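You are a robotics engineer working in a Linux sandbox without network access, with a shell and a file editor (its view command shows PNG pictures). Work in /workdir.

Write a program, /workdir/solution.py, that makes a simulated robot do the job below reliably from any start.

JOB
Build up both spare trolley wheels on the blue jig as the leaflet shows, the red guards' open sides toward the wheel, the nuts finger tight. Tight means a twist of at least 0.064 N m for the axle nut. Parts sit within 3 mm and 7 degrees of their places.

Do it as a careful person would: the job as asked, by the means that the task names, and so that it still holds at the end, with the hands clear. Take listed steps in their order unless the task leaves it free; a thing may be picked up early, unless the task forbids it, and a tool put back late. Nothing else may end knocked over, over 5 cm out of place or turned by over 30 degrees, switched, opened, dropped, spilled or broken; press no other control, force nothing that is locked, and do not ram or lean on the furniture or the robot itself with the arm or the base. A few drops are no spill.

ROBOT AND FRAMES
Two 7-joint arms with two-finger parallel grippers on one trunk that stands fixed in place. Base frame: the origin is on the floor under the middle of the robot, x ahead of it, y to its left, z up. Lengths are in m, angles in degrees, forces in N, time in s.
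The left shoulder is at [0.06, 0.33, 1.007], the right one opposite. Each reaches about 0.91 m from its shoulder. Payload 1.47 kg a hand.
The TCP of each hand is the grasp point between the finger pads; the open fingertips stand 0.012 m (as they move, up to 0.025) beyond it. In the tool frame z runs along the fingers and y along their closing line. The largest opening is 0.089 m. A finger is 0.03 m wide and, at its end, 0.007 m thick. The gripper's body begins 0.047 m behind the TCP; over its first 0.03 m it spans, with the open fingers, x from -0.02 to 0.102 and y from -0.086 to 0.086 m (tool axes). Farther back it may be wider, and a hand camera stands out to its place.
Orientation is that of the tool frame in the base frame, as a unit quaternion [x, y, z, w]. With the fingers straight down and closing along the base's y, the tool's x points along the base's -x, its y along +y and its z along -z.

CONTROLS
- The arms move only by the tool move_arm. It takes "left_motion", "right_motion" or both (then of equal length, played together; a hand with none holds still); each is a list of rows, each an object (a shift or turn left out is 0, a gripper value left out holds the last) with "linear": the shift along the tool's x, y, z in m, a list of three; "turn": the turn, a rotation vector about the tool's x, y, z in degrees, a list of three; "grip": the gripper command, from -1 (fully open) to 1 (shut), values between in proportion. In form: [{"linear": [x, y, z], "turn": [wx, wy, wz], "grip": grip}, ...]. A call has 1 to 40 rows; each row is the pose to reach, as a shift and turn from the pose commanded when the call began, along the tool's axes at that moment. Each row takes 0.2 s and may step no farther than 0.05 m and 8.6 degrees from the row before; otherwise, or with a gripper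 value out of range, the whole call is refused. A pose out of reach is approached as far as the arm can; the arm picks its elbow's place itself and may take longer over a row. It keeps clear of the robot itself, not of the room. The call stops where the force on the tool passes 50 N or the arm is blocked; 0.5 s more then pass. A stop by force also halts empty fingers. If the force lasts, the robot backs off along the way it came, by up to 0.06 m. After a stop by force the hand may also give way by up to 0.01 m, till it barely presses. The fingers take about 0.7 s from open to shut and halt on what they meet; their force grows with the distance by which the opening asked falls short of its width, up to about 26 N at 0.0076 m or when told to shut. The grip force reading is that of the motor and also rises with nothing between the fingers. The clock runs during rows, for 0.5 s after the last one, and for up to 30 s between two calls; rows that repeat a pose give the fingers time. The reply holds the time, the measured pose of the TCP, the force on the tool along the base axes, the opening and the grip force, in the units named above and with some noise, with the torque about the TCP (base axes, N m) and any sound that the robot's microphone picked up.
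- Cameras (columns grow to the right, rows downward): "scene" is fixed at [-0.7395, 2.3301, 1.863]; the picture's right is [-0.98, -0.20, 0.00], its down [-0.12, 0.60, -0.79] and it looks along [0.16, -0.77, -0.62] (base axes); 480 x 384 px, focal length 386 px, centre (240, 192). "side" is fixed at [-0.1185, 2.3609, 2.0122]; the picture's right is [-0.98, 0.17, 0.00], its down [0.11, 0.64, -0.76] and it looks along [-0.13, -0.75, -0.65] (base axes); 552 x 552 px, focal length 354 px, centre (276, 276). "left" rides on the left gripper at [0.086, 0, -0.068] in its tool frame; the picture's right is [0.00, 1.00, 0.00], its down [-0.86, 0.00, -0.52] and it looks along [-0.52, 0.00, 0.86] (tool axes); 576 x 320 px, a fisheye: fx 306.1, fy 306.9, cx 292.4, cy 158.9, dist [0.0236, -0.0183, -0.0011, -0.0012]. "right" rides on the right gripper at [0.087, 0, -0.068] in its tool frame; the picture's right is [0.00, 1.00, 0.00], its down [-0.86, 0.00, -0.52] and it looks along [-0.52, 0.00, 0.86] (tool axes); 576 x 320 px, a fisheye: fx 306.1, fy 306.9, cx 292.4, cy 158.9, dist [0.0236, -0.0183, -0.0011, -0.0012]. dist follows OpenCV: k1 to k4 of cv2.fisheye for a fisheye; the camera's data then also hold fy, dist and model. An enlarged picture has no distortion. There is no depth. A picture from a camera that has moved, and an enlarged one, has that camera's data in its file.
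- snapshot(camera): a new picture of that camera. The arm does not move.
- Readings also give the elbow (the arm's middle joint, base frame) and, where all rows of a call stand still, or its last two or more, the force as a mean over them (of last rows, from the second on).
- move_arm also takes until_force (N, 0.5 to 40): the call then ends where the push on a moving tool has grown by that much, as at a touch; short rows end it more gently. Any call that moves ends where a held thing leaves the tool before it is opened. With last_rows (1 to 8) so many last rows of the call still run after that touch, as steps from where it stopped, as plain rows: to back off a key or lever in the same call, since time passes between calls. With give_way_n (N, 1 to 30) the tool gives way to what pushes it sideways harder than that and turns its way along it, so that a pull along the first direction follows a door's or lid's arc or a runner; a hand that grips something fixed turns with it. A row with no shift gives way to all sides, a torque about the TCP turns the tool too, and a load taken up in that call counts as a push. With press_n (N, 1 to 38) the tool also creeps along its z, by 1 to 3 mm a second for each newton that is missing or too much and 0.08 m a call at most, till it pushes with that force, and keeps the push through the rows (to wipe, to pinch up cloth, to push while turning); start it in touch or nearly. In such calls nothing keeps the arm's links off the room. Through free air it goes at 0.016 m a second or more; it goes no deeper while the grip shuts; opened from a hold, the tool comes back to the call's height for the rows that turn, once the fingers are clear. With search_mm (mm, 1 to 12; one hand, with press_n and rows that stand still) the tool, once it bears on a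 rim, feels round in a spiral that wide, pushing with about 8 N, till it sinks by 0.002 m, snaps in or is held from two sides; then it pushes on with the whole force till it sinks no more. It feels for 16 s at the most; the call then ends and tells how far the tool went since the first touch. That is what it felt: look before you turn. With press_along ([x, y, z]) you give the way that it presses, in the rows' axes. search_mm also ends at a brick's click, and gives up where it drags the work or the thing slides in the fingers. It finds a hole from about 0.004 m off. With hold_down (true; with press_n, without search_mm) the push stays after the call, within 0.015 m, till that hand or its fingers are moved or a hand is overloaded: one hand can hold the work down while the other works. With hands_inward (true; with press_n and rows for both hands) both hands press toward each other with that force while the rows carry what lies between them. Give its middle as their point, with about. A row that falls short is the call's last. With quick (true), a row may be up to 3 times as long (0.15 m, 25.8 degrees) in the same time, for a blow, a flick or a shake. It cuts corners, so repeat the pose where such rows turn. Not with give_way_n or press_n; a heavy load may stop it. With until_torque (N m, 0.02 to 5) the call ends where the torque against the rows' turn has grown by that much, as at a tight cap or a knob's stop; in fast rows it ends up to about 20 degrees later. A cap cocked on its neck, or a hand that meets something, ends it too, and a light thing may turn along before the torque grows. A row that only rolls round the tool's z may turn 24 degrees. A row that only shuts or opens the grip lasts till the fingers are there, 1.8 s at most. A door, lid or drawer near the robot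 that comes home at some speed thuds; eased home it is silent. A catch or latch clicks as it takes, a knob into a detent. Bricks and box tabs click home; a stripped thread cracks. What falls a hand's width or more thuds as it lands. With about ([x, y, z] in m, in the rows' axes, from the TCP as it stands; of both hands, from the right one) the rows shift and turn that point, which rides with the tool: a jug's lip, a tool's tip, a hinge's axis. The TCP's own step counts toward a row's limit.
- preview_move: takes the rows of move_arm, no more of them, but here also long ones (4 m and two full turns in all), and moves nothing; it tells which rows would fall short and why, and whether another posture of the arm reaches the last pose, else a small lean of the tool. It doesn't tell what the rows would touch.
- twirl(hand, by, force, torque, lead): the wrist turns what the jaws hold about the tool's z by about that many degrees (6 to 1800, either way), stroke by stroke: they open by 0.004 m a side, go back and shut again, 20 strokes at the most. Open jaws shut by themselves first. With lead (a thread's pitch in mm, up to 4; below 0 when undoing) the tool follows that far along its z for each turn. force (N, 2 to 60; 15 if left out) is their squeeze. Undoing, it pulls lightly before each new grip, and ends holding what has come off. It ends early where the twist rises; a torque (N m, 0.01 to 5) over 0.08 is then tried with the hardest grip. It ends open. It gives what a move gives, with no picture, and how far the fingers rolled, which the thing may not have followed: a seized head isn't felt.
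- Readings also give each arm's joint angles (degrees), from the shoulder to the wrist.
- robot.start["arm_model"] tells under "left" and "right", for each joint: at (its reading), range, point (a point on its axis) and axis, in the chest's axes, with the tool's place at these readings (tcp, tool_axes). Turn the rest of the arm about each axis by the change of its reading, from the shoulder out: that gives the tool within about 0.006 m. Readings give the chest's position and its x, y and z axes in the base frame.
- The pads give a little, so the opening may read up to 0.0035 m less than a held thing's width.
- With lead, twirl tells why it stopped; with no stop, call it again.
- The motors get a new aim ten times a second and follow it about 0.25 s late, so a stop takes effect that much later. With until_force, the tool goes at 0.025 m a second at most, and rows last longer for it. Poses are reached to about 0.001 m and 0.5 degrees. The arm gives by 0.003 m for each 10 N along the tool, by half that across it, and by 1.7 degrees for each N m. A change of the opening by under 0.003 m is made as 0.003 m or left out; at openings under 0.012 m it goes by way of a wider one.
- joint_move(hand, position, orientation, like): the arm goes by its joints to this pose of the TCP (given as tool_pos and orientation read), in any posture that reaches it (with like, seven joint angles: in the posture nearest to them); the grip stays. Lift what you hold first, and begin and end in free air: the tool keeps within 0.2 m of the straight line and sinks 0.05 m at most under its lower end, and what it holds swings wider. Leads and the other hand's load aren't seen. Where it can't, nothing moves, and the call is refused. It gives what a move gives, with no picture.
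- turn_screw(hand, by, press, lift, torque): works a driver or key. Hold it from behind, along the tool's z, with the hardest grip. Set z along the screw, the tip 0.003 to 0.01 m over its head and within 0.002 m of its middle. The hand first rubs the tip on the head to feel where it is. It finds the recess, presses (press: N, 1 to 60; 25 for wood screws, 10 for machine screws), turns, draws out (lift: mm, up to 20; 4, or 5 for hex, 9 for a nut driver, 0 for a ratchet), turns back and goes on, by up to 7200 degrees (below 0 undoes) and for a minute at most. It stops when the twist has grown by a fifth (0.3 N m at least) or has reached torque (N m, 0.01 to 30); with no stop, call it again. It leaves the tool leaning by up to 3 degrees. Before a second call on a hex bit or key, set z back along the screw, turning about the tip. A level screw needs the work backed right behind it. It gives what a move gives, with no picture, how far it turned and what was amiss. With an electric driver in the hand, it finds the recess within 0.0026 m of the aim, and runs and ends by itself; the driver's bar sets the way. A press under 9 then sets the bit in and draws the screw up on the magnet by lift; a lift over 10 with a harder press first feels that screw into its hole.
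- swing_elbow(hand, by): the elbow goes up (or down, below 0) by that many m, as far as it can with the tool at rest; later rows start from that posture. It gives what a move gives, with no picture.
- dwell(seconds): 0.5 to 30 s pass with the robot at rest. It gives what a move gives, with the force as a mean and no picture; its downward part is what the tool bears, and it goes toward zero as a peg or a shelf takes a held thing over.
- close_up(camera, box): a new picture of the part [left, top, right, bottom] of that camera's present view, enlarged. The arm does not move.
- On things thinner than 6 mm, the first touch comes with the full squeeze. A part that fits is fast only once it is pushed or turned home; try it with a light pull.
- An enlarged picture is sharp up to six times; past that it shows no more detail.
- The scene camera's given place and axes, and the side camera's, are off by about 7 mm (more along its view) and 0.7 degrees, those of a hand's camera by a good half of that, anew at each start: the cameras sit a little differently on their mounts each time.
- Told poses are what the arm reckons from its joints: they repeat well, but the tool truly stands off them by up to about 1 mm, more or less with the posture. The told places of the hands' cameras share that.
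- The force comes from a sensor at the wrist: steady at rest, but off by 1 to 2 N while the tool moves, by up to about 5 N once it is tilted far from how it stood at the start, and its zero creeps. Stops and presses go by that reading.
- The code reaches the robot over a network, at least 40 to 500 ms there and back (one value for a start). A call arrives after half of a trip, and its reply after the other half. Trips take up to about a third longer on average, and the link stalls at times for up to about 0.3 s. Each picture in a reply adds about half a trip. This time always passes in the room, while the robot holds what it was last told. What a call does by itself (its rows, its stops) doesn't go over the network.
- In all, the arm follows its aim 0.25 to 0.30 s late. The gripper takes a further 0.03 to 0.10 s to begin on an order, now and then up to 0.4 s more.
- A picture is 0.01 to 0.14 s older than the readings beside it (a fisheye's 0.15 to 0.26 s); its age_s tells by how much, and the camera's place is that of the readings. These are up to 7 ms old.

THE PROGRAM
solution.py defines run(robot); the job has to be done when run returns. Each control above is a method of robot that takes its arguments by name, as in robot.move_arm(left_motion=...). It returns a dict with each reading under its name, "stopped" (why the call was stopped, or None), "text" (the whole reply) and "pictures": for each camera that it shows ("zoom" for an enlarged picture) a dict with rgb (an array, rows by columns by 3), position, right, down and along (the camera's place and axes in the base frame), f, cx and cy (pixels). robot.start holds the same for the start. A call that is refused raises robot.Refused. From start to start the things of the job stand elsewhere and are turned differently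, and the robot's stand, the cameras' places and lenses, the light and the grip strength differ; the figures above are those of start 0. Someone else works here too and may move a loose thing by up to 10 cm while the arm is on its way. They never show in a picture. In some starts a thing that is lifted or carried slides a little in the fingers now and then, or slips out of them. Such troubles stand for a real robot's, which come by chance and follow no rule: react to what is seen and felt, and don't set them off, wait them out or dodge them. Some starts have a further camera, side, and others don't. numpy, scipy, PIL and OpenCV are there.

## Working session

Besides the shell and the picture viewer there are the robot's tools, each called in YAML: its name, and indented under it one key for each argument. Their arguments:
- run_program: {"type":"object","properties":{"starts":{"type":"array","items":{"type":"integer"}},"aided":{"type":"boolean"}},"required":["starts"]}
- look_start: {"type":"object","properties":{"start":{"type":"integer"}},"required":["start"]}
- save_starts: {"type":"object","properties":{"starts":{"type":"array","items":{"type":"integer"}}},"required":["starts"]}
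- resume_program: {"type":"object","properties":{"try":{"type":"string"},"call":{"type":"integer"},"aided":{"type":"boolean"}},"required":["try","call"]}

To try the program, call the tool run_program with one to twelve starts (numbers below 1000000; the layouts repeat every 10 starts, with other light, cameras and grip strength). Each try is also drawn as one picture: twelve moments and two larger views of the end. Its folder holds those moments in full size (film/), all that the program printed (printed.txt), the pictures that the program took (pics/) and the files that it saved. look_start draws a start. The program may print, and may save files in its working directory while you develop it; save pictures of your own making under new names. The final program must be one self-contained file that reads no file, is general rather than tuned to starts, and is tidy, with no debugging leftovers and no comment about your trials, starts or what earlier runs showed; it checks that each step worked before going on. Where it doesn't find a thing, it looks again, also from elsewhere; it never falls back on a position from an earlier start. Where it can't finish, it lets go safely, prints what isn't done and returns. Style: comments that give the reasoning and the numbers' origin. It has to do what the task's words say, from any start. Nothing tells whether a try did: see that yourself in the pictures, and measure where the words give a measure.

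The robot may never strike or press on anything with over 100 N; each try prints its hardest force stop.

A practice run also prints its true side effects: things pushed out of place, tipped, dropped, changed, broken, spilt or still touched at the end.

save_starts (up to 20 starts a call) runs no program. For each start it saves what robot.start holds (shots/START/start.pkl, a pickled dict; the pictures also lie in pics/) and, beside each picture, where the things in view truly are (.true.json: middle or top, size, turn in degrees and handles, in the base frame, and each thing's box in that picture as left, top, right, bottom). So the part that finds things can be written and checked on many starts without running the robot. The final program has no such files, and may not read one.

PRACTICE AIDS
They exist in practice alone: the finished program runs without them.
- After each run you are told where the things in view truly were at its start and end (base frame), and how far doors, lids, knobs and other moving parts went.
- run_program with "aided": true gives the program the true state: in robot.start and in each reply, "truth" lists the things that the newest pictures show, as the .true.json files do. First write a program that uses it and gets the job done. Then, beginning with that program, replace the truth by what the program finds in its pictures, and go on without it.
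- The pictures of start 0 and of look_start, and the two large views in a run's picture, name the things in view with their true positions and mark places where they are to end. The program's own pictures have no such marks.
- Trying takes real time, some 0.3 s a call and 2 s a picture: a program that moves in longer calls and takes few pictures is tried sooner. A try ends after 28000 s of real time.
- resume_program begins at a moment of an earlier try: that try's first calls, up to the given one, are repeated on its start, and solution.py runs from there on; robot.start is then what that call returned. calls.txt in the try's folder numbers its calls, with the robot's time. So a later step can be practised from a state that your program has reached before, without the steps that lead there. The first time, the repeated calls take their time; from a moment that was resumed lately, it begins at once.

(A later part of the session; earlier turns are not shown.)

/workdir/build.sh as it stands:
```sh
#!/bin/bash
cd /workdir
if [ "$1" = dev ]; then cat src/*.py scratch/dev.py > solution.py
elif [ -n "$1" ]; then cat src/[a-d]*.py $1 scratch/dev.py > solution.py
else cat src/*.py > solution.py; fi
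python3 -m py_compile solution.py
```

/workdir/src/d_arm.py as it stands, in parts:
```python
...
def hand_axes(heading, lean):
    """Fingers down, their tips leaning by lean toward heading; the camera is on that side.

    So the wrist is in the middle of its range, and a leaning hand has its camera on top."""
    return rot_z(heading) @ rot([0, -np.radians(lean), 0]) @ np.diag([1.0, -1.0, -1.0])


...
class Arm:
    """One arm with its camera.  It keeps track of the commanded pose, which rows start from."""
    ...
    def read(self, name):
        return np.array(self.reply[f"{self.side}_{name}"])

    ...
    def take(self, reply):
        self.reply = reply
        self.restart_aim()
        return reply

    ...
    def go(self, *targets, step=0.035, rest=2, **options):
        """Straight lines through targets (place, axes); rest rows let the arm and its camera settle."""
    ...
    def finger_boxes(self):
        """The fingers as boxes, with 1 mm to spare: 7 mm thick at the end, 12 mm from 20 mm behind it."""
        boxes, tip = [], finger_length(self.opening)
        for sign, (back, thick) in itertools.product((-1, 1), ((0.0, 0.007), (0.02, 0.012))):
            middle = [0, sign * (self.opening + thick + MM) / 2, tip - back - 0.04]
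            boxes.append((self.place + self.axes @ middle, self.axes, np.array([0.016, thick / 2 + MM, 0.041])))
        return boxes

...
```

```bash
cd /workdir && cat scratch/x2.py scratch/x3.py scratch/x4.py; ls runs runs/* | head -80; ls shots/0 shots/0/pics
```

```text
def truth(robot,name): return [np.array(t['centre']) for t in robot.start['truth'] if t['name']==name]
def home(a):
    p=np.array([0.5,0.28 if a.side=='left' else -0.3,0.95]); ax=hand_axes(0,0)
    a.take(a.robot.joint_move(hand=a.side,position=p.tolist(),orientation=Rotation.from_matrix(ax).as_quat().tolist(),like=[10,15,0,95,0,80,10]))
def arms(robot):
    L,R=Arm(robot,'left'),Arm(robot,'right')
    L.mount_error=np.array([ 0.00024528,  0.00232099, -0.00184163, -0.00045078,  0.00023262, -0.00134131])
    R.mount_error=np.array([ 0.00325798, -0.00214033, -0.00124244, -0.00010237,  0.00080128,  0.00006009])
    return L,R
def anchor(lean,width):
    return np.array([min(0,-0.012+0.002/max(np.sin(np.radians(lean)),1e-3)),0,finger_length(width)])
def travel(a,p,ax,z=0.85):
    a.go((at_height(a.aim,max(z,a.aim[2])),a.aim_axes),(at_height(p,max(z,p[2])),ax),(p,ax))
def look(a,shape,foot,name,reach=0.006,zs=0.0007,ts=0,axes=np.eye(3),yaws=None,view=None):
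    v=view or a.close_view(foot+UP*shape.height/2,max(shape.radius,shape.height/2)+reach+0.002)
    f=locate(v,shape,foot,reach,axes,yaws=yaws or (range(0,60,6) if shape.six_sided else (0,)),z_slack=zs,tilt_slack=ts)
    dbg(v,[(shape,f)],name); return f
def pick(a,shape,foot,width,cover,heading,lean,name,clear=0.012):
    ax=hand_axes(heading,lean); A=anchor(lean,width)
    tcp=lambda foot:foot+UP*(shape.height-cover)-ax@A
    a.go((at_height(a.aim,max(0.85,a.aim[2])),a.aim_axes),(at_height(tcp(foot),0.85),ax),(tcp(foot)+UP*(cover+0.012),ax),grip=grip_for(width+clear))
    f=look(a,shape,foot,name)
    a.go((tcp(f.place)+UP*(cover+0.004),ax),rest=0)
    a.go((tcp(f.place),ax),step=0.004,until_force=6,rest=0)
    a.play([(a.aim,a.aim_axes)]*3,grip=1)
    rel=a.axes.T@(f.place-a.place),a.axes.T@f.axes
    a.rise(0.015,step=0.008)
    return rel
def inhand(a,shape,rel,name,ts=3):
    p,ax=a.place+a.axes@rel[0],a.axes@rel[1]
    f=look(a,shape,p,name,0.004,0.001,ts,ax,(0,))
    new=a.axes.T@(f.place-a.place),a.axes.T@f.axes
    print('   in hand',(rel[0]*1000).round(2),(new[0]*1000).round(2),Rotation.from_matrix(new[1]@rel[1].T).as_rotvec(degrees=True).round(1))
    return new
def run(robot):
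    L,R=arms(robot); home(L); home(R)
    for lean in (0,25,45):
        R.set_fingers(0.029); ax=hand_axes(10,lean); c=np.array([0.54,-0.2,0.74])-ax@np.array([-0.015,0,finger_length(0.029)])
        travel(R,c+UP*0.004,ax); R.go((c-UP*0.005,ax),step=0.0007,until_force=2.5,rest=0); print('corner',lean,(R.place-c)*1000)
    socks=[np.array([0.685,0.030,0.7547]),np.array([0.685,-0.10,0.7547])]
    for b,s,lean in zip(sorted(truth(robot,'axle bolt'),key=lambda p:p[1]),socks,(4,0)):
        rel=pick(R,BOLT,at_height(b,0.74),0.008,0.018,R.heading_to(b),lean,'bolt')
        # turn so that the flats face y
        yaw=Fit(0,R.axes@rel[1],0).yaw; h=R.heading_to(b)
        want=R.heading_to(s); h2=want+wrap(h+30-yaw-want,60)
        ax=hand_axes(h2,lean)
        tcp=lambda foot:foot-ax@rel[0]
        top=s+UP*0.010
        travel(R,tcp(top+UP*0.015-rot_z(h2)@[0.03,0,0]),ax)
        sf=look(R,SOCKET,s,'socket',zs=0.001,yaws=(27,30,33))
        rel=inhand(R,BOLT,rel,'held')
        fix=wrap(sf.yaw-Fit(0,ax@rel[1],0).yaw,60); ax=rot_z(fix)@ax; print('fix',fix)
        top=sf.place+UP*0.010
        R.go((tcp(top+UP*0.004),ax))
        print('off',(R.place+R.axes@rel[0]-top)*1000)
        R.go((tcp(top-UP*0.009),ax),step=0.0008,until_force=3,rest=0)
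        print('off',(R.place+R.axes@rel[0]-top)*1000)
        if (R.place+R.axes@rel[0]-top)[2]>-0.002:
            R.play([(R.aim,R.aim_axes)]*2,press_n=8,search_mm=2)
            print('off',(R.place+R.axes@rel[0]-top)*1000)
        foot=R.place+R.axes@rel[0]
        R.set_fingers(0.02); R.rise(0.028)
        R.go((R.aim-rot_z(h2)@[0.03,0,0],ax))
        v=R.close_view(foot+UP*0.02,0.03)
        look(R,BOLT_END,foot,'end',zs=0.001,view=v); look(R,SOCKET,sf.place,'sock',zs=0.001,view=v,yaws=(30,))
    R.rise(0.02)
def truth(robot,name): return [np.array(t['centre']) for t in robot.start['truth'] if t['name']==name]
def home(a):
    p=np.array([0.5,0.28 if a.side=='left' else -0.3,0.95]); ax=hand_axes(0,0)
    a.take(a.robot.joint_move(hand=a.side,position=p.tolist(),orientation=Rotation.from_matrix(ax).as_quat().tolist(),like=[10,15,0,95,0,80,10]))
def arms(robot):
    L,R=Arm(robot,'left'),Arm(robot,'right')
    L.mount_error=np.array([ 0.00024528,  0.00232099, -0.00184163, -0.00045078,  0.00023262, -0.00134131])
    R.mount_error=np.array([ 0.00325798, -0.00214033, -0.00124244, -0.00010237,  0.00080128,  0.00006009])
    return L,R
def anchor(lean,width):
    return np.array([min(0,-0.015+0.003/max(np.sin(np.radians(lean)),1e-3)),0,finger_length(width)])
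def travel(a,p,ax,z=0.85):
    a.go((at_height(a.aim,max(z,a.aim[2])),a.aim_axes),(at_height(p,max(z,p[2])),ax),(p,ax))
def look(a,shape,foot,name,reach=0.006,zs=0.0007,ts=0,axes=np.eye(3),yaws=None,view=None):
    v=view or a.close_view(foot+UP*shape.height/2,max(shape.radius,shape.height/2)+reach+0.002)
    f=locate(v,shape,foot,reach,axes,yaws=yaws or (range(0,60,6) if shape.six_sided else (0,)),z_slack=zs,tilt_slack=ts)
    dbg(v,[(shape,f)],name); return f
def pick(a,shape,foot,width,cover,heading,lean,name,clear=0.012):
    ax=hand_axes(heading,lean); A=anchor(lean,width)
    tcp=lambda foot:foot+UP*(shape.height-cover)-ax@A
    a.go((at_height(a.aim,max(0.85,a.aim[2])),a.aim_axes),(at_height(tcp(foot),0.85),ax),(tcp(foot)+UP*(cover+0.012),ax),grip=grip_for(width+clear))
    f=look(a,shape,foot,name)
    a.go((tcp(f.place)+UP*(cover+0.004),ax),rest=0)
    a.go((tcp(f.place),ax),step=0.004,until_force=6,rest=0)
    a.play([(a.aim,a.aim_axes)]*3,grip=1)
    rel=a.axes.T@(f.place-a.place),a.axes.T@f.axes
    a.rise(0.015,step=0.008)
    return rel
def inhand(a,shape,rel,name,ts=3):
    p,ax=a.place+a.axes@rel[0],a.axes@rel[1]
    f=look(a,shape,p,name,0.004,0.001,ts,ax,(0,))
    new=a.axes.T@(f.place-a.place),a.axes.T@f.axes
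    print('   in hand',(rel[0]*1000).round(2),(new[0]*1000).round(2),Rotation.from_matrix(new[1]@rel[1].T).as_rotvec(degrees=True).round(1))
    return new

def least_lean(a,points,width):
    for lean in np.arange(0,60,1.0):
        if all(a.spare_reach(p-hand_axes(a.heading_to(p),lean)@anchor(lean,width),hand_axes(a.heading_to(p),lean))>0.008 for p in points): break
    return lean
def place(a,shape,rel,foot,seat,release,lean,width,name,below=None):
    h=a.heading_to(foot); ax=hand_axes(h,lean); tcp=lambda p:p-ax@rel[0]
    tip=foot+UP*BOLT.height; back=rot_z(h)@[shape.radius+0.012,0,0]
    travel(a,tcp(tip+UP*0.008-back),ax)
    v=a.close_view(tip-UP*0.005,0.02)
    e=look(a,BOLT_END,foot,name+'_end',0.003,0.0003,view=v)
    rel=inhand(a,shape,rel,name+'_held')
    # lowest point on the axis
    low=shape.height-0.003 if shape is GUARD_DOWN else 0
    tip=e.place+UP*BOLT.height
    a.go((tcp(tip+UP*0.008),ax),(tcp(tip+UP*0.003),ax),rest=1)
    print('off',((a.place+a.axes@rel[0]-tip)*1000).round(2))
    a.go((tcp(tip-UP*(0.004+low)),ax),(tcp(e.place+UP*release),ax),step=0.0015,until_force=4,rest=0)
    print('off',((a.place+a.axes@rel[0]-e.place-UP*seat)*1000).round(2))
    a.set_fingers(width+0.008)
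    a.go((a.aim+UP*(tip[2]+0.032-a.aim[2]),ax),(at_height(a.aim-rot_z(h)@[0.02,0,0],tip[2]+0.035),ax))
    v=a.close_view(foot+UP*(seat+0.012),max(shape.radius+0.006,0.025))
    f=look(a,shape,e.place+UP*seat,name+'_done',0.003,0.001,2,view=v); e2=look(a,BOLT_END,e.place,name+'_end2',0.003,0.0003,view=v)
    print('seated',((f.place-e2.place-UP*seat)*1000).round(2))
def run(robot):
    L,R=arms(robot); home(R)
    S=[np.array([0.685,0.030,0.760]),np.array([0.685,-0.10,0.760])]
    def do(a,shape,ps,width,cover,seat,release,name):
        for p,s in zip(ps,S):
            p=np.array(p); lean=least_lean(a,[p+UP*0.02,at_height(s,0.83)],width); print('=====',name,lean)
            rel=pick(a,shape,p,width,cover,a.heading_to(p),lean,name)
            place(a,shape,rel,s,seat,release,lean,width,name)
    do(L,GUARD_UP,[[0.615,0.172,0.758],[0.595,0.256,0.758]],0.052,0.006,0.005,0.004,'gup'); L.rise(0.05); home(L)
    do(R,BEARING,[[0.627,-0.225,0.758],[0.637,-0.28,0.758]],0.022,0.0045,0.008,0.0135,'bear')
    do(R,SPACER,[[0.685,-0.215,0.758],[0.694,-0.27,0.758]],0.0124,0.007,0.015,0.014,'spacer'); R.rise(0.03); home(R)
    do(L,WHEEL,[[0.904,0.173,0.74],[0.81,0.03,0.74]],0.029,0.0045,0.008,0.007,'wheel'); L.rise(0.05); home(L)
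    do(R,BEARING,[[0.647,-0.335,0.758],[0.657,-0.39,0.758]],0.022,0.004,0.025,0.024,'bear2'); R.rise(0.03); home(R)
    do(L,GUARD_DOWN,[[0.699,0.192,0.752],[0.679,0.276,0.752]],0.052,0.0045,0.026,0.025,'gdown'); L.rise(0.05); home(L)
def truth(robot,name): return [np.array(t['centre']) for t in robot.start['truth'] if t['name']==name]
def home(a):
    p=np.array([0.5,0.28 if a.side=='left' else -0.3,0.95]); ax=hand_axes(0,0)
    a.take(a.robot.joint_move(hand=a.side,position=p.tolist(),orientation=Rotation.from_matrix(ax).as_quat().tolist(),like=[10,15,0,95,0,80,10]))
def arms(robot):
    L,R=Arm(robot,'left'),Arm(robot,'right')
    L.mount_error=np.array([ 0.00024528,  0.00232099, -0.00184163, -0.00045078,  0.00023262, -0.00134131])
    R.mount_error=np.array([ 0.00325798, -0.00214033, -0.00124244, -0.00010237,  0.00080128,  0.00006009])
    return L,R
def anchor(lean,width):
    return np.array([min(0,-0.015+0.003/max(np.sin(np.radians(lean)),1e-3)),0,finger_length(width)])
def travel(a,p,ax,z=0.85):
    a.go((at_height(a.aim,max(z,a.aim[2])),a.aim_axes),(at_height(p,max(z,p[2])),ax),(p,ax))
def look(a,shape,foot,name,reach=0.006,zs=0.0007,ts=0,axes=np.eye(3),yaws=None,view=None):
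    v=view or a.close_view(foot+UP*shape.height/2,max(shape.radius,shape.height/2)+reach+0.002)
    f=locate(v,shape,foot,reach,axes,yaws=yaws or (range(0,60,6) if shape.six_sided else (0,)),z_slack=zs,tilt_slack=ts)
    dbg(v,[(shape,f)],name); return f
def pick(a,shape,foot,width,cover,heading,lean,name,clear=0.012):
    ax=hand_axes(heading,lean); A=anchor(lean,width)
    tcp=lambda foot:foot+UP*(shape.height-cover)-ax@A
    a.go((at_height(a.aim,max(0.85,a.aim[2])),a.aim_axes),(at_height(tcp(foot),0.85),ax),(tcp(foot)+UP*(cover+0.012),ax),grip=grip_for(width+clear))
    f=look(a,shape,foot,name)
    a.go((tcp(f.place)+UP*(cover+0.004),ax),rest=0)
    a.go((tcp(f.place),ax),step=0.004,until_force=6,rest=0)
    a.play([(a.aim,a.aim_axes)]*3,grip=1)
    rel=a.axes.T@(f.place-a.place),a.axes.T@f.axes
    a.rise(0.015,step=0.008)
    return rel
def inhand(a,shape,rel,name,ts=3):
    p,ax=a.place+a.axes@rel[0],a.axes@rel[1]
    f=look(a,shape,p,name,0.004,0.001,ts,ax,(0,))
    new=a.axes.T@(f.place-a.place),a.axes.T@f.axes
    print('   in hand',(rel[0]*1000).round(2),(new[0]*1000).round(2),Rotation.from_matrix(new[1]@rel[1].T).as_rotvec(degrees=True).round(1))
    return new

def least_lean(a,points,width):
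    for lean in np.arange(0,60,1.0):
        if all(a.spare_reach(p-hand_axes(a.heading_to(p),lean)@anchor(lean,width),hand_axes(a.heading_to(p),lean))>0.008 for p in points): break
    return lean
def place(a,shape,rel,foot,seat,release,lean,width,name,below=None):
    h=a.heading_to(foot); ax=hand_axes(h,lean); tcp=lambda p:p-ax@rel[0]
    tip=foot+UP*BOLT.height; back=rot_z(h)@[shape.radius+0.012,0,0]
    travel(a,tcp(tip+UP*0.008-back),ax)
    v=a.close_view(tip-UP*0.005,0.02)
    e=look(a,BOLT_END,foot,name+'_end',0.003,0.0003,view=v)
    rel=inhand(a,shape,rel,name+'_held')
    # lowest point on the axis
    low=shape.height-0.003 if shape is GUARD_DOWN else 0
    tip=e.place+UP*BOLT.height
    a.go((tcp(tip+UP*0.008),ax),(tcp(tip+UP*0.003),ax),rest=1)
    print('off',((a.place+a.axes@rel[0]-tip)*1000).round(2))
    a.go((tcp(tip-UP*(0.004+low)),ax),(tcp(e.place+UP*release),ax),step=0.0015,until_force=4,rest=0)
    print('off',((a.place+a.axes@rel[0]-e.place-UP*seat)*1000).round(2))
    a.set_fingers(width+0.008)
    a.go((a.aim+UP*(tip[2]+0.032-a.aim[2]),ax),(at_height(a.aim-rot_z(h)@[0.02,0,0],tip[2]+0.035),ax))
    v=a.close_view(foot+UP*(seat+0.012),max(shape.radius+0.006,0.025))
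    f=look(a,shape,e.place+UP*seat,name+'_done',0.003,0.001,2,view=v); e2=look(a,BOLT_END,e.place,name+'_end2',0.003,0.0003,view=v)
    print('seated',((f.place-e2.place-UP*seat)*1000).round(2))
def run(robot):
    L,R=arms(robot)
    L.go((np.array([0.62,0.2,0.86]),hand_axes(-10,0))); v=L.close_view(np.array([0.669,0.192,0.76]),0.06); dbg(v,[],'fallen'); home(L)
    s=np.array([0.685,0.030,0.760]); p=np.array([0.704,-0.325,0.758])
    R.set_fingers(0.025)
    rel=pick(R,NUT,p,0.013,0.0045,-20,0,'nut')
    a=R; h=a.heading_to(s); ax=hand_axes(h,0); tcp=lambda p:p-ax@rel[0]
    tip=s+UP*BOLT.height; back=rot_z(h)@[0.018,0,0]
    travel(a,tcp(tip+UP*0.006-back),ax,0.84)
    e=look(a,BOLT_END,s,'end',0.003,0.0003); rel=inhand(a,NUT,rel,'held'); tip=e.place+UP*BOLT.height
    a.go((tcp(tip+UP*0.004),ax),(tcp(tip+UP*0.002),ax)); print('spare',a.spare_reach(a.aim,ax),a.read('joint angles'))
    print('off',((a.place+a.axes@rel[0]-tip)*1000).round(2))
    a.go((tcp(tip-UP*0.006),ax),step=0.0007,until_force=3,rest=0)
    print('off',((a.place+a.axes@rel[0]-tip)*1000).round(2))
    for k in range(3):
        r=a.take(robot.twirl(hand='right',by=1800,force=15,torque=0.1,lead=1.25)); print(r['text']); print([k for k in r])
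        print('off',((a.place+a.axes@rel[0]-tip)*1000).round(2))
        v=a.close_view(tip,0.02); look(a,NUT,s+UP*0.036,'nut',0.004,0.002,view=v); look(a,BOLT_END,s,'end',0.003,0.0003,view=v)
    a.set_fingers(0.03); a.go((a.aim+UP*0.012,a.aim_axes),(a.aim+UP*0.015-back,a.aim_axes))
    v=a.close_view(tip,0.02); look(a,NUT,s+UP*0.036,'nut',0.004,0.002,view=v); look(a,BOLT_END,s,'end',0.003,0.0003,view=v)
runs:
002_start1
003_start0
004_start0
005_start0
006_start0
007_start0
008_start0
009_start0

runs/002_start1:
pics

runs/003_start0:
board.pkl
board_right.png
boardz.pkl
boardz_zoom.png
calls.txt
film
film.png
guards.pkl
guards_left.png
guardsz.pkl
guardsz_zoom.png
jig.pkl
jig_right.png
jigz.pkl
jigz_zoom.png
leaf.pkl
leaf2.pkl
leaf2_right.png
leaf2z.pkl
leaf2z_zoom.png
leaf_right.png
leafz.pkl
leafz_zoom.png
pics
printed.txt
solution.py
wheel.pkl
wheel_left.png
wheelz.pkl
wheelz_zoom.png

runs/004_start0:
calls.txt
film
film.png
g-0.5.pkl
g-0.5_right.png
g-1.pkl
g-1_right.png
g0.5.pkl
g0.5_right.png
g0.8.pkl
g0.8_right.png
g0.pkl
g0_right.png
g1.pkl
g1_right.png
pics
printed.txt
sock.pkl
sock_right.png
solution.py

runs/005_start0:
calls.txt
film
film.png
log.pkl
pics
printed.txt
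solution.py
z00_bearing.png
z01_bearing.png
z02_bearing.png
z03_bearing.png
z04_bearing.png
shots/0:
pics
start.pkl

shots/0/pics:
000_left.json
000_left.png
000_left.true.json
000_right.json
000_right.png
000_right.true.json
000_scene.json
000_scene.png
000_scene.true.json
000_side.json
000_side.png
000_side.true.json
```

View /workdir/start0/pics/000_scene.png

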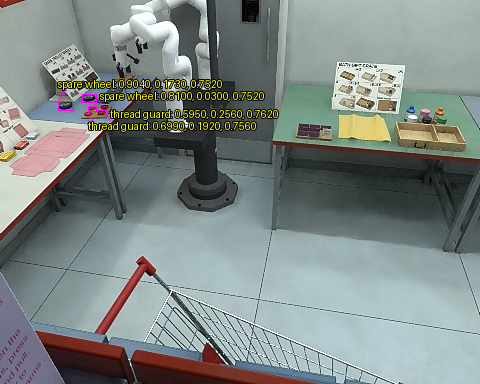

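```bash
cd /workdir/scratch && python3 - <<'E'
import cv2,numpy as np
rows=[]
for s in range(0,5):
    rows.append(np.hstack([cv2.imread(f'../shots/{s}/pics/000_{c}.png') for c in ('left','right')]))
cv2.imwrite('a.png',np.vstack(rows))
rows=[]
for s in range(5,10):
    rows.append(np.hstack([cv2.imread(f'../shots/{s}/pics/000_{c}.png') for c in ('left','right')]))
cv2.imwrite('b.png',np.vstack(rows))
E
cat ../shots/0/pics/000_right.true.json | head -c 1500; ls ../runs/008_start0 | head -80
```

```text
{"time_s": 0.0, "things": [{"name": "axle bolt", "centre": [0.605, -0.129, 0.761], "size": [0.013, 0.015, 0.042], "yaw": -22.0, "tilt": 0, "foot_top_z": [0.74, 0.782], "box": [370, 162, 385, 186]}, {"name": "thread guard", "centre": [0.595, 0.256, 0.762], "size": [0.052, 0.052, 0.009], "yaw": 13.0, "tilt": 0, "foot_top_z": [0.758, 0.767], "box": [562, 151, 584, 179]}, {"name": "thread guard", "centre": [0.679, 0.276, 0.756], "size": [0.052, 0.052, 0.009], "yaw": 13.0, "tilt": 180, "foot_top_z": [0.752, 0.761], "box": [549, 187, 570, 213]}, {"name": "ball bearing", "centre": [0.628, -0.225, 0.761], "size": [0.022, 0.022, 0.007], "yaw": 10.0, "tilt": 0, "foot_top_z": [0.758, 0.765], "box": [296, 181, 313, 197]}, {"name": "ball bearing", "centre": [0.637, -0.28, 0.761], "size": [0.022, 0.022, 0.007], "yaw": 10.0, "tilt": 0, "foot_top_z": [0.758, 0.765], "box": [254, 186, 272, 202]}, {"name": "brass spacer", "centre": [0.685, -0.215, 0.763], "size": [0.012, 0.012, 0.01], "yaw": 10.0, "tilt": 0, "foot_top_z": [0.758, 0.768], "box": [306, 216, 315, 226]}, {"name": "spare wheel", "centre": [0.81, 0.03, 0.752], "size": [0.09, 0.09, 0.024], "yaw": -119.0, "tilt": 0, "foot_top_z": [0.74, 0.764], "box": [431, 239, 464, 276]}, {"name": "axle bolt", "centre": [0.562, -0.358, 0.761], "size":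 [0.013, 0.015, 0.042], "yaw": -72.0, "tilt": 0, "foot_top_z": [0.74, 0.782], "box": [191, 134, 208, 156]}, {"name": "thread guard", "centre": [0.615, 0.172, 0.762], "size": [0.052, 0.052, 0.009], "yaw"calls.txt
d001_gup.jpg
d002_gup_end.jpg
d003_gup_held.jpg
d004_gup_done.jpg
d005_gup_end2.jpg
d006_gup.jpg
d007_gup_end.jpg
d008_gup_held.jpg
d009_gup_done.jpg
d010_gup_end2.jpg
d011_bear.jpg
d012_bear_end.jpg
d013_bear_held.jpg
d014_bear_done.jpg
d015_bear_end2.jpg
d016_bear.jpg
d017_bear_end.jpg
d018_bear_held.jpg
d019_bear_done.jpg
d020_bear_end2.jpg
d021_spacer.jpg
d022_spacer_end.jpg
d023_spacer_held.jpg
d024_spacer_done.jpg
d025_spacer_end2.jpg
d026_spacer.jpg
d027_spacer_end.jpg
d028_spacer_held.jpg
d029_spacer_done.jpg
d030_spacer_end2.jpg
d031_wheel.jpg
d032_wheel_end.jpg
d033_wheel_held.jpg
d034_wheel_done.jpg
d035_wheel_end2.jpg
d036_wheel.jpg
d037_wheel_end.jpg
d038_wheel_held.jpg
d039_wheel_done.jpg
d040_wheel_end2.jpg
d041_bear2.jpg
d042_bear2_end.jpg
d043_bear2_held.jpg
d044_bear2_done.jpg
d045_bear2_end2.jpg
d046_bear2.jpg
d047_bear2_end.jpg
d048_bear2_held.jpg
d049_bear2_done.jpg
d050_bear2_end2.jpg
d051_gdown.jpg
d052_gdown_end.jpg
d053_gdown_held.jpg
d054_gdown_done.jpg
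d055_gdown_end2.jpg
d056_gdown.jpg
d057_gdown_end.jpg
d058_gdown_held.jpg
d059_gdown_done.jpg
d060_gdown_end2.jpg
film
film.png
pics
printed.txt
solution.py
```

View /workdir/scratch/a.png

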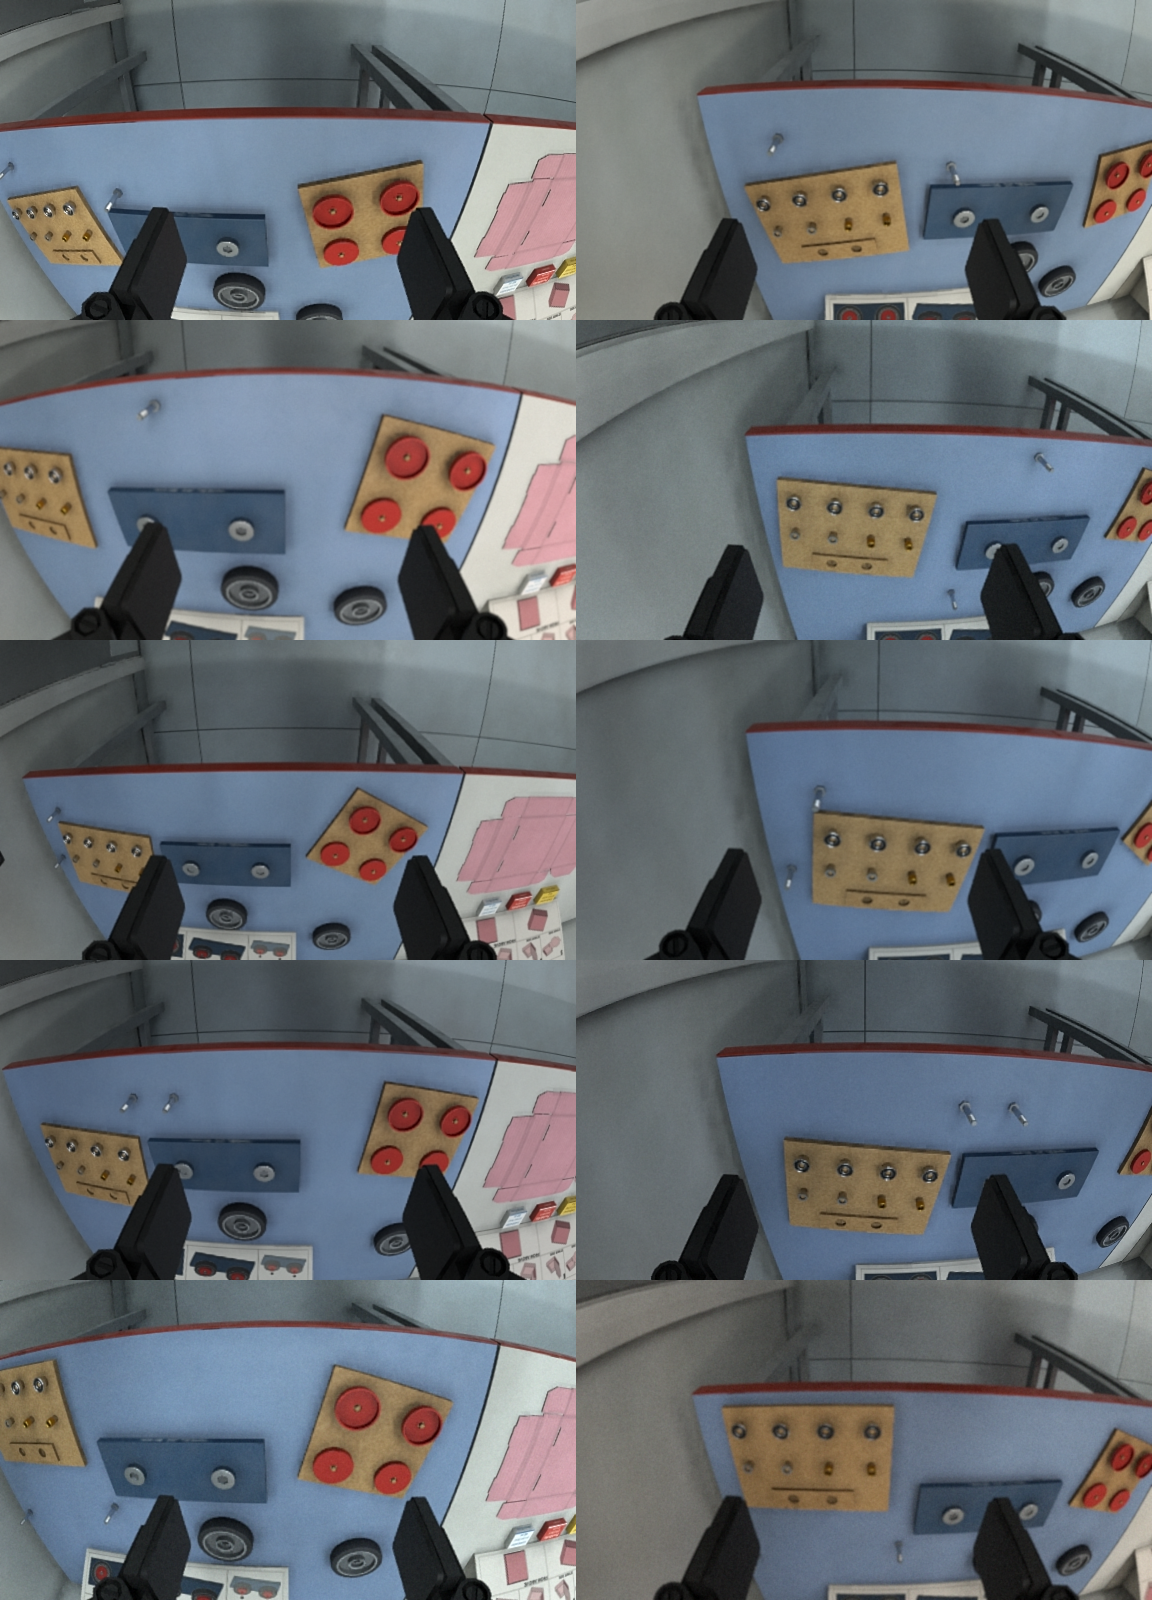

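View /workdir/scratch/b.png

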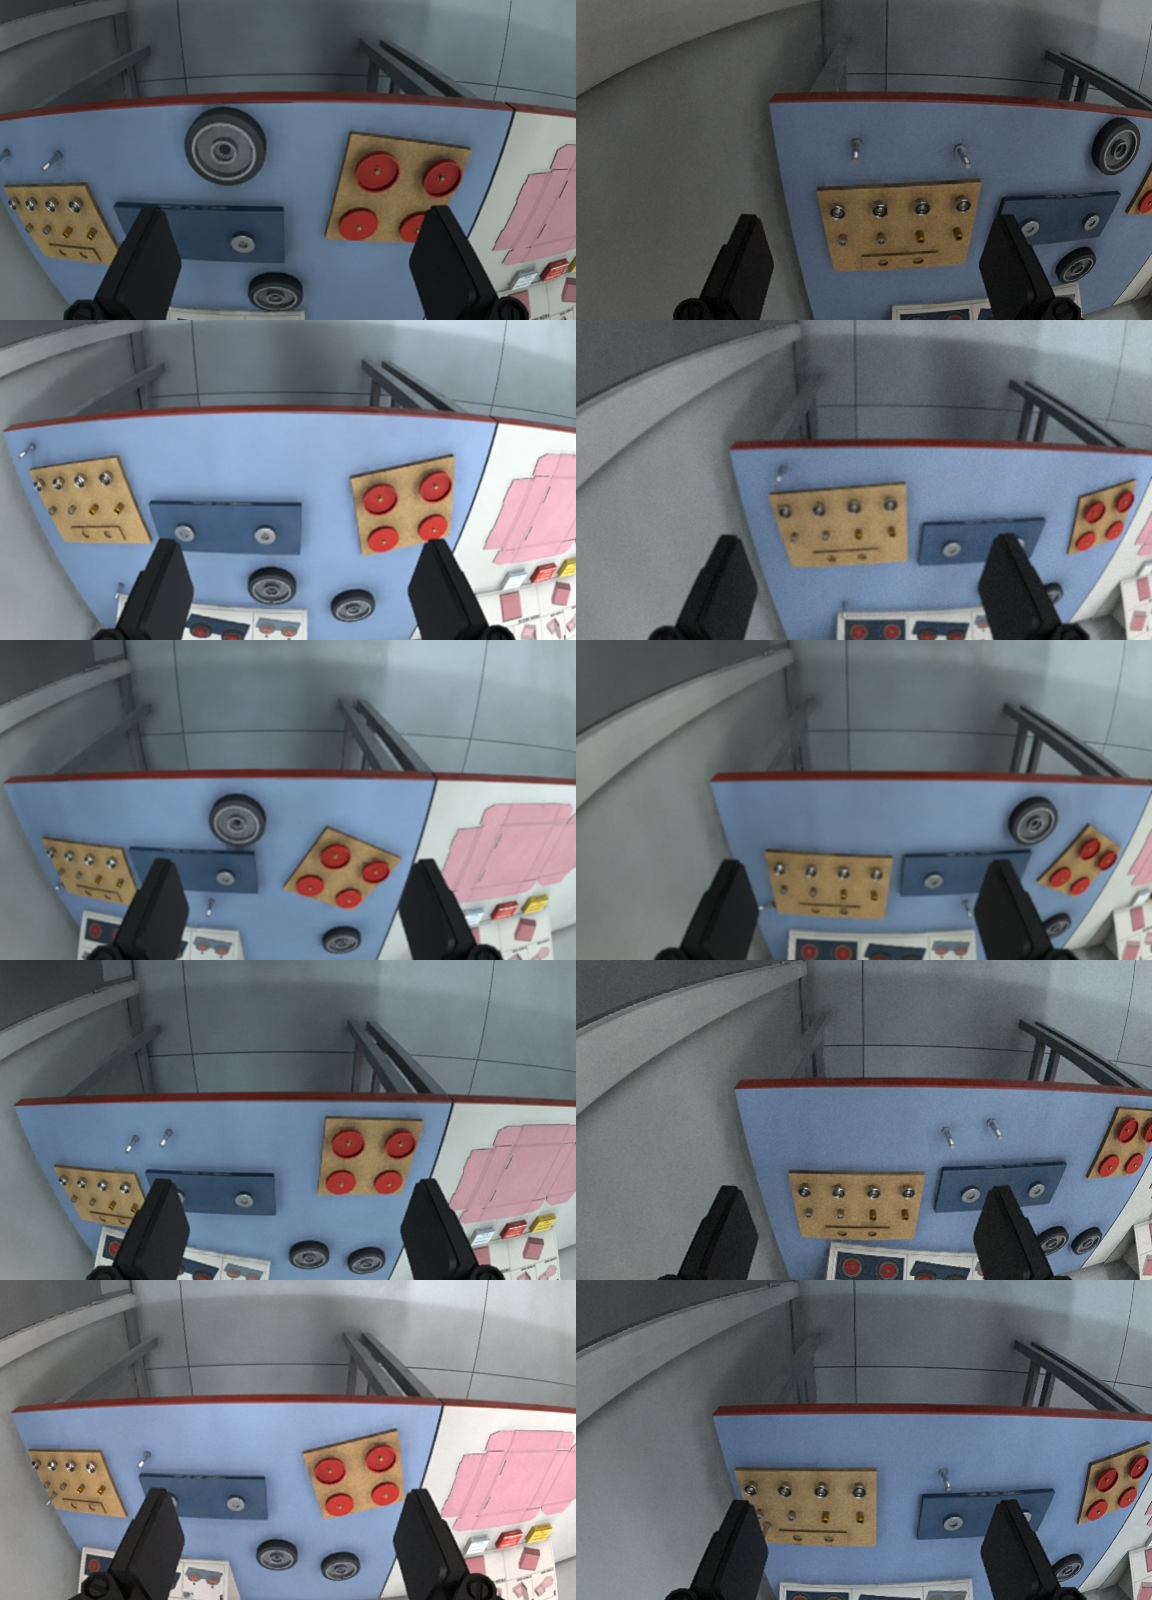

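save_starts:
  starts: [10,20,30,17,27,11]

```text
shots/10: start.pkl, pics/000_scene.true.json, pics/000_right.true.json, pics/000_left.true.json, pics/000_side.true.json
shots/20: start.pkl, pics/000_scene.true.json, pics/000_right.true.json, pics/000_left.true.json, pics/000_side.true.json
shots/30: start.pkl, pics/000_scene.true.json, pics/000_right.true.json, pics/000_left.true.json, pics/000_side.true.json
shots/17: start.pkl, 
shots/27: start.pkl, 
shots/11: start.pkl, pics/000_scene.true.json, pics/000_right.true.json, pics/000_left.true.json, pics/000_side.true.json
```

```bash
cd /workdir && tail -32 runs/008_start0/printed.txt | cut -c1-260; sed -n 175,190p runs/008_start0/calls.txt | cut -c1-160
```

```text
   in hand [ 0.36 -0.05 26.43] [ 0.3   1.12 26.46] [-0.4  0.1 -0. ]
#159 t315 move_arm left  [0.685, 0.0302, 0.8316] F [-0.1, -0.3, -0.1] op 0.0517 g 25.5 
off [ 0.13 -0.48  2.93]
#160 t319 move_arm left {'until_force': 4} [0.6845, 0.0306, 0.8143] F [0.2, 0.1, 0.7] op 0.0517 g 26.5 stopped in row 14 (left hand): the force on the tool changed by as much as was asked; the commanded pose now lies on the row's line, as far along as the tool
off [-0.37 -0.08  1.83]
#161 t320 move_arm left  [0.6845, 0.0306, 0.8142] F [0.2, -0.2, 0.2] op 0.0599 g 0.0 
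#162 t321 move_arm left  [0.6663, 0.0392, 0.8372] F [0.3, -0.1, -0.2] op 0.0599 g 0.1 
   fit gdown_done [684.48  29.85 785.25] yaw -0.0 tilt 0.1 sup 0.74
   fit gdown_end2 [684.92  29.39 759.9 ] yaw 0.0 tilt 0.0 sup 0.72
seated [-0.45  0.46 -0.65]
===== gdown 11.0
#164 t325 move_arm left  [0.6743, 0.2768, 0.7959] F [0.1, -0.2, -0.2] op 0.0641 g 0.0 
   fit gdown [678.43 275.37 751.89] yaw 0.0 tilt 0.0 sup 0.73
#166 t326 move_arm left  [0.6736, 0.2755, 0.7873] F [0.1, -0.1, 0.1] op 0.0641 g 0.0 
#167 t327 move_arm left {'until_force': 6} [0.674, 0.2763, 0.7788] F [0.3, 0.0, -0.1] op 0.0641 g 0.1 
#168 t328 move_arm left  [0.6739, 0.2763, 0.7788] F [0.2, -0.2, 0.3] op 0.0508 g 25.4 
#169 t330 move_arm left  [0.6741, 0.2763, 0.7934] F [0.4, -0.1, -0.2] op 0.0508 g 25.9 
#170 t332 move_arm left  [0.6642, 0.131, 0.8503] F [0.4, -0.1, 0.1] op 0.0 g 19.6 stopped in row 7 (left hand): the held thing left the tool; the commanded pose is now the measured one
   fit gdown_end [ 685. -100.  760.] yaw 0.0 tilt 0.0 sup 0.00
   fit gdown_held [663.74 128.99 823.38] yaw -12.0 tilt 1.8 sup 0.07
   in hand [-0.7   0.5  27.29] [-5.01  2.07 26.45] [-1.4 -1.1 -0.3]
#173 t334 move_arm left  [0.6856, -0.0986, 0.832] F [0.1, -0.3, -0.1] op 0.0 g 20.4 
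off [-0.55 -0.39  2.88]
#174 t336 move_arm left {'until_force': 4} [0.6858, -0.0984, 0.8272] F [0.4, 0.0, 0.8] op 0.0 g 20.6 stopped in row 8 (left hand): the force on the tool changed by as much as was asked; the commanded pose now lies on the row's line, as far along as the tool go
off [-0.4  -0.17 14.28]
#175 t338 move_arm left  [0.6858, -0.0985, 0.8267] F [0.4, 0.0, -0.2] op 0.0599 g 0.2 
#176 t339 move_arm left  [0.6693, -0.0871, 0.8371] F [0.3, -0.2, 0.0] op 0.0599 g 0.1 
   fit gdown_done [685.46 -95.22 786.06] yaw -0.0 tilt 0.3 sup 0.10
   fit gdown_end2 [ 684.42 -100.45  759.98] yaw 0.0 tilt 0.0 sup 0.73
seated [1.04 5.23 0.08]
#178 t341 move_arm left  [0.6692, -0.0871, 0.8871] F [0.3, -0.4, -0.1] op 0.0599 g 0.0 
#179 t343 joint_move left  [0.4997, 0.2805, 0.9498] F [0.6, -0.3, 0.0] op 0.0599 g 0.0 
175 275.7 s move_arm
176 276.9 s move_arm
177 278.3 s move_arm
178 278.4 s close_up
179 282.6 s move_arm
180 282.7 s close_up
181 283.7 s move_arm
182 284.7 s move_arm
183 286.1 s move_arm
184 287.5 s move_arm
185 290.9 s move_arm
186 291.0 s close_up
187 291.2 s close_up
188 292.6 s move_arm
189 295.6 s move_arm
190 296.8 s move_arm
```

```bash
cd /workdir && python3 - <<'E'
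import json,glob,pickle
for s in (0,10,20,30,1,11):
    d={}
    for f in glob.glob(f'shots/{s}/pics/*.true.json'):
        for t in json.load(open(f))['things']:
            d[(t['name'],tuple(t['centre']))]=t
    st=pickle.load(open(f'shots/{s}/start.pkl','rb'))
    print(s,st['chest position'],st['left_tool_pos'],[ (k[0][:6],k[1]) for k in sorted(d) if k[0] in('axle bolt','spare wheel')])
    if s==0: print(set(k[0] for k in d))
p=pickle.load(open('runs/003_start0/boardz.pkl','rb')); print(type(p), list(p)[:10])
E
ls runs/008_start0/pics | head -5; python3 -c "
import cv2,glob
for f in sorted(glob.glob('/workdir/runs/008_start0/pics/*.png'))[:6]: print(f,cv2.imread(f).shape)"; cat runs/008_start0/printed.txt | grep -n "#16[0-9]" | head -3; sed -n 1,3p runs/008_start0/calls.txt
```

```text
0 [-0.0, -0.0001, 1.0069] [0.4467, 0.1211, 0.9813] [('axle b', (0.562, -0.358, 0.761)), ('axle b', (0.605, -0.129, 0.761)), ('spare ', (0.81, 0.03, 0.752)), ('spare ', (0.904, 0.173, 0.752))]
{'axle nut', 'thread guard', 'ball bearing', 'axle bolt', 'spare wheel', 'brass spacer'}
10 [0.0, 0.0002, 1.0069] [0.3766, 0.1073, 1.0657] [('axle b', (0.562, -0.358, 0.761)), ('axle b', (0.605, -0.129, 0.761)), ('spare ', (0.81, 0.03, 0.752)), ('spare ', (0.904, 0.173, 0.752))]
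20 [0.0001, -0.0001, 1.007] [0.4548, 0.085, 1.051] [('axle b', (0.562, -0.358, 0.761)), ('axle b', (0.605, -0.129, 0.761)), ('spare ', (0.81, 0.03, 0.752)), ('spare ', (0.904, 0.173, 0.752))]
30 [-0.0001, 0.0002, 1.007] [0.3849, 0.0713, 1.0616] [('axle b', (0.562, -0.358, 0.761)), ('axle b', (0.605, -0.129, 0.761)), ('spare ', (0.81, 0.03, 0.752)), ('spare ', (0.904, 0.173, 0.752))]
1 [-0.0, 0.0003, 1.0069] [0.5164, 0.0946, 0.9833] [('axle b', (0.526, -0.061, 0.761)), ('axle b', (0.808, -0.148, 0.761)), ('spare ', (0.815, 0.028, 0.752)), ('spare ', (0.862, 0.208, 0.752))]
11 [-0.0, -0.0001, 1.0069] [0.4427, 0.136, 1.0229] [('axle b', (0.526, -0.061, 0.761)), ('spare ', (0.815, 0.028, 0.752)), ('spare ', (0.862, 0.208, 0.752))]
<class 'dict'> ['stopped', 'text', '2.68 times; it has an f, cx and cy of its own', 'truth', 'pictures']
056_left.json
056_left.png
057_right.json
057_right.png
061_zoom.json
/workdir/runs/008_start0/pics/056_left.png (320, 576, 3)
/workdir/runs/008_start0/pics/057_right.png (320, 576, 3)
/workdir/runs/008_start0/pics/061_zoom.png (576, 576, 3)
/workdir/runs/008_start0/pics/068_zoom.png (576, 576, 3)
/workdir/runs/008_start0/pics/069_zoom.png (576, 576, 3)
/workdir/runs/008_start0/pics/075_zoom.png (576, 576, 3)
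224:#160 t319 move_arm left {'until_force': 4} [0.6845, 0.0306, 0.8143] F [0.2, 0.1, 0.7] op 0.0517 g 26.5 stopped in row 14 (left hand): the force on the tool changed by as much as was asked; the commanded pose now lies on the row's line, as far along as the tool got
226:#161 t320 move_arm left  [0.6845, 0.0306, 0.8142] F [0.2, -0.2, 0.2] op 0.0599 g 0.0 
227:#162 t321 move_arm left  [0.6663, 0.0392, 0.8372] F [0.3, -0.1, -0.2] op 0.0599 g 0.1 
1 3.9 s joint_move
2 7.9 s joint_move
3 9.3 s move_arm
```

```bash
cd /workdir && head -20 runs/009_start0/printed.txt | cut -c1-250; ls runs/009_start0/film; sed -n 176,186p runs/009_start0/calls.txt
```

```text
resumed ['stopped', 'text', 't']
#1 t285 move_arm left  [0.6197, 0.1999, 0.8594] F [0.3, 0.1, -0.3] op 0.0367 g 0.0 
#3 t287 joint_move left  [0.4999, 0.2806, 0.9502] F [0.5, -0.1, -0.6] op 0.0367 g 0.1 
#4 t288 move_arm right  [0.6564, -0.3912, 0.7855] F [0.0, -0.4, 0.0] op 0.0256 g 0.2 
#5 t290 move_arm right  [0.7036, -0.3251, 0.8014] F [-0.1, -0.1, 0.4] op 0.0256 g 0.0 
   fit nut [ 704.53 -325.49  758.51] yaw 10.2 tilt 0.0 sup 0.94
#7 t292 move_arm right  [0.7045, -0.3249, 0.7941] F [0.2, 0.0, 0.4] op 0.0256 g 0.1 
#8 t293 move_arm right {'until_force': 6} [0.7046, -0.3251, 0.7858] F [-0.4, -0.4, 0.4] op 0.0256 g 0.0 
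#9 t294 move_arm right  [0.7046, -0.3251, 0.7857] F [-0.3, -0.5, 0.3] op 0.0128 g 26.0 
#10 t296 move_arm right  [0.7046, -0.3251, 0.8001] F [0.0, -0.7, -0.3] op 0.0128 g 25.4 
#11 t299 move_arm right  [0.67, 0.0214, 0.8347] F [-0.2, -0.4, -0.2] op 0.0128 g 25.5 
   fit end [685.06  30.04 759.94] yaw 0.0 tilt 0.0 sup 0.54
   fit held [669.82  21.24 807.65] yaw 59.8 tilt 0.1 sup 0.90
   in hand [ 0.01  0.41 27.19] [-0.12  0.03 27.05] [0.1 0.3 0. ]
#14 t301 move_arm right  [0.6848, 0.0295, 0.8305] F [0.0, -0.4, -0.3] op 0.0128 g 26.0 
spare -0.00032137519558983474 [29.1 72.7  3.4 24.7 -3.2 82.7  0.5]
off [-0.42 -0.59  1.32]
#15 t303 move_arm right {'until_force': 3} [0.6847, 0.0294, 0.8287] F [-0.1, -0.5, 0.0] op 0.0128 g 26.0 stopped in row 4 (right hand): the force on the tool changed by as much as was asked; the commanded pose now lies on the row's line, as far along
off [-0.52 -0.69 -0.48]
#16 t366 twirl right {'by': 1800, 'force': 15, 'torque': 0.1, 'lead': 1.25} [0.6846, 0.0308, 0.826] F [0.5, -0.4, 0.2] op 0.0209 g 0.0 fingers rolled: 558.0 strokes: 9
00_69s.png
01_82s.png
02_108s.png
03_122s.png
04_141s.png
05_161s.png
06_192s.png
07_214s.png
08_242s.png
09_269s.png
10_366s.png
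11_456s.png
176 274.0 s move_arm
177 275.4 s move_arm
178 275.5 s close_up
179 279.7 s move_arm
180 279.8 s close_up
181 280.8 s move_arm
182 281.8 s move_arm
183 282.9 s dwell
184 283.0 s snapshot
185 283.1 s snapshot
186 285.1 s move_arm
```

View /workdir/runs/009_start0/film.png

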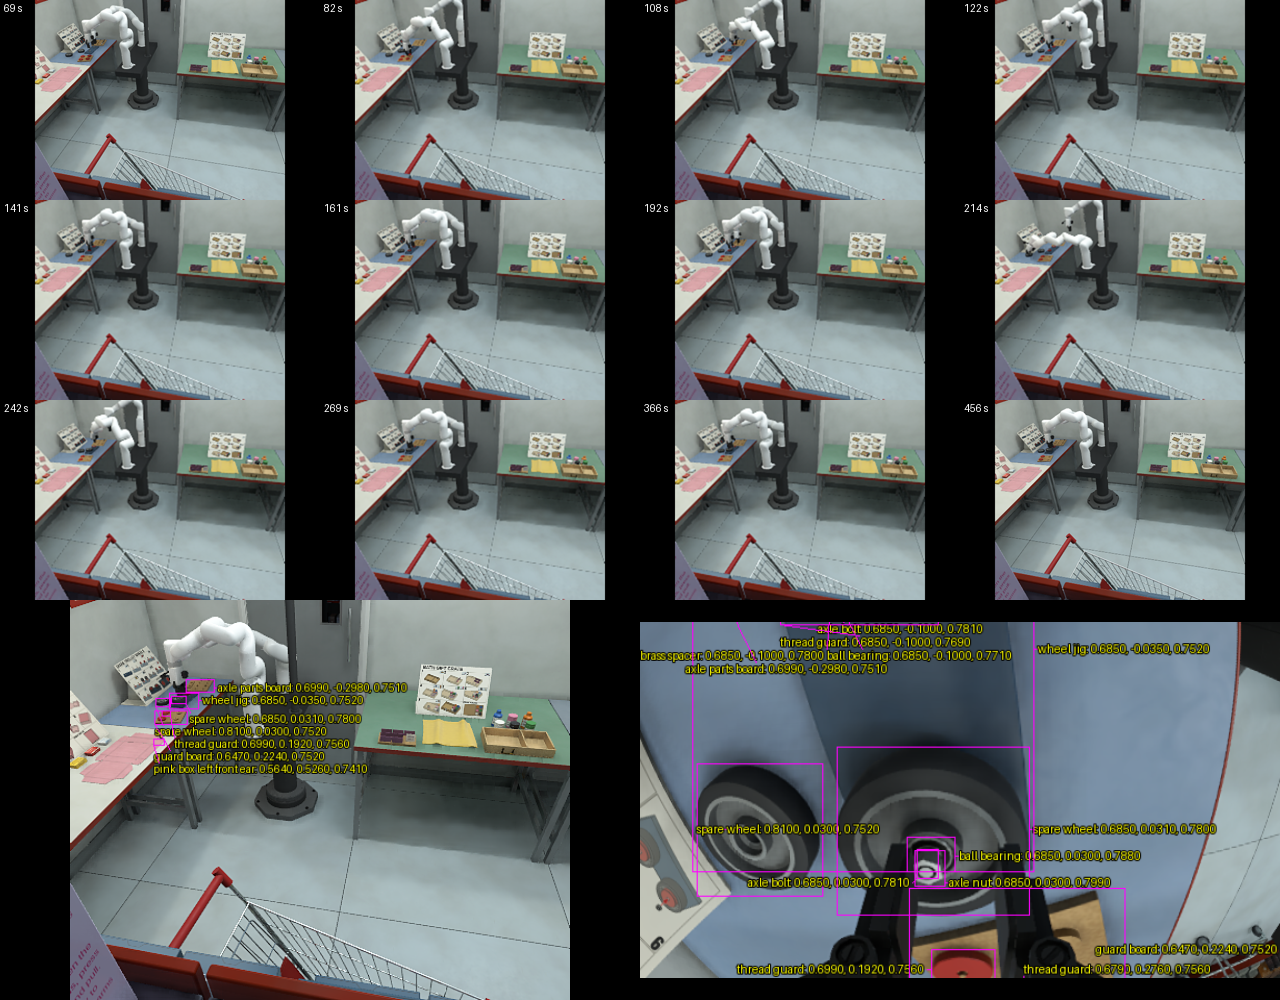

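```bash
cd /workdir && cat > scratch/x5.py <<'E'
import pickle
def home(a):
    p=np.array([0.47,0.36 if a.side=='left' else -0.36,0.97]); ax=hand_axes(0,0)
    a.take(a.robot.joint_move(hand=a.side,position=p.tolist(),orientation=Rotation.from_matrix(ax).as_quat().tolist(),like=[10,15,0,95,0,80,10]))
    print(a.read('joint angles'))
def run(robot):
    L,R=Arm(robot,'left'),Arm(robot,'right')
    home(L);home(R); log=[]
    for a,ys in ((R,(-0.42,-0.18)),(L,(0.27,0.04))):
        ax=hand_axes(0,31)
        for x,y in ((0.52,ys[0]),(0.76,ys[0]),(0.76,ys[1]),(0.52,ys[1])):
            a.go((np.array([x,y,1.10])-ax@a.mount[0],ax),step=0.045)
            r=robot.snapshot(camera=a.side); print(a.read('joint angles'))
            log.append(dict(pic=r['pictures'][a.side],blind=a.finger_boxes(),truth=r.get('truth')))
        a.go((np.array([0.47,0.36 if a.side=='left' else -0.36,0.97]),hand_axes(0,0)),step=0.045); print(a.read('joint angles'))
    pickle.dump(log,open('log.pkl','wb'))
E
./build.sh scratch/x5.py
```

```text
(no output)
```

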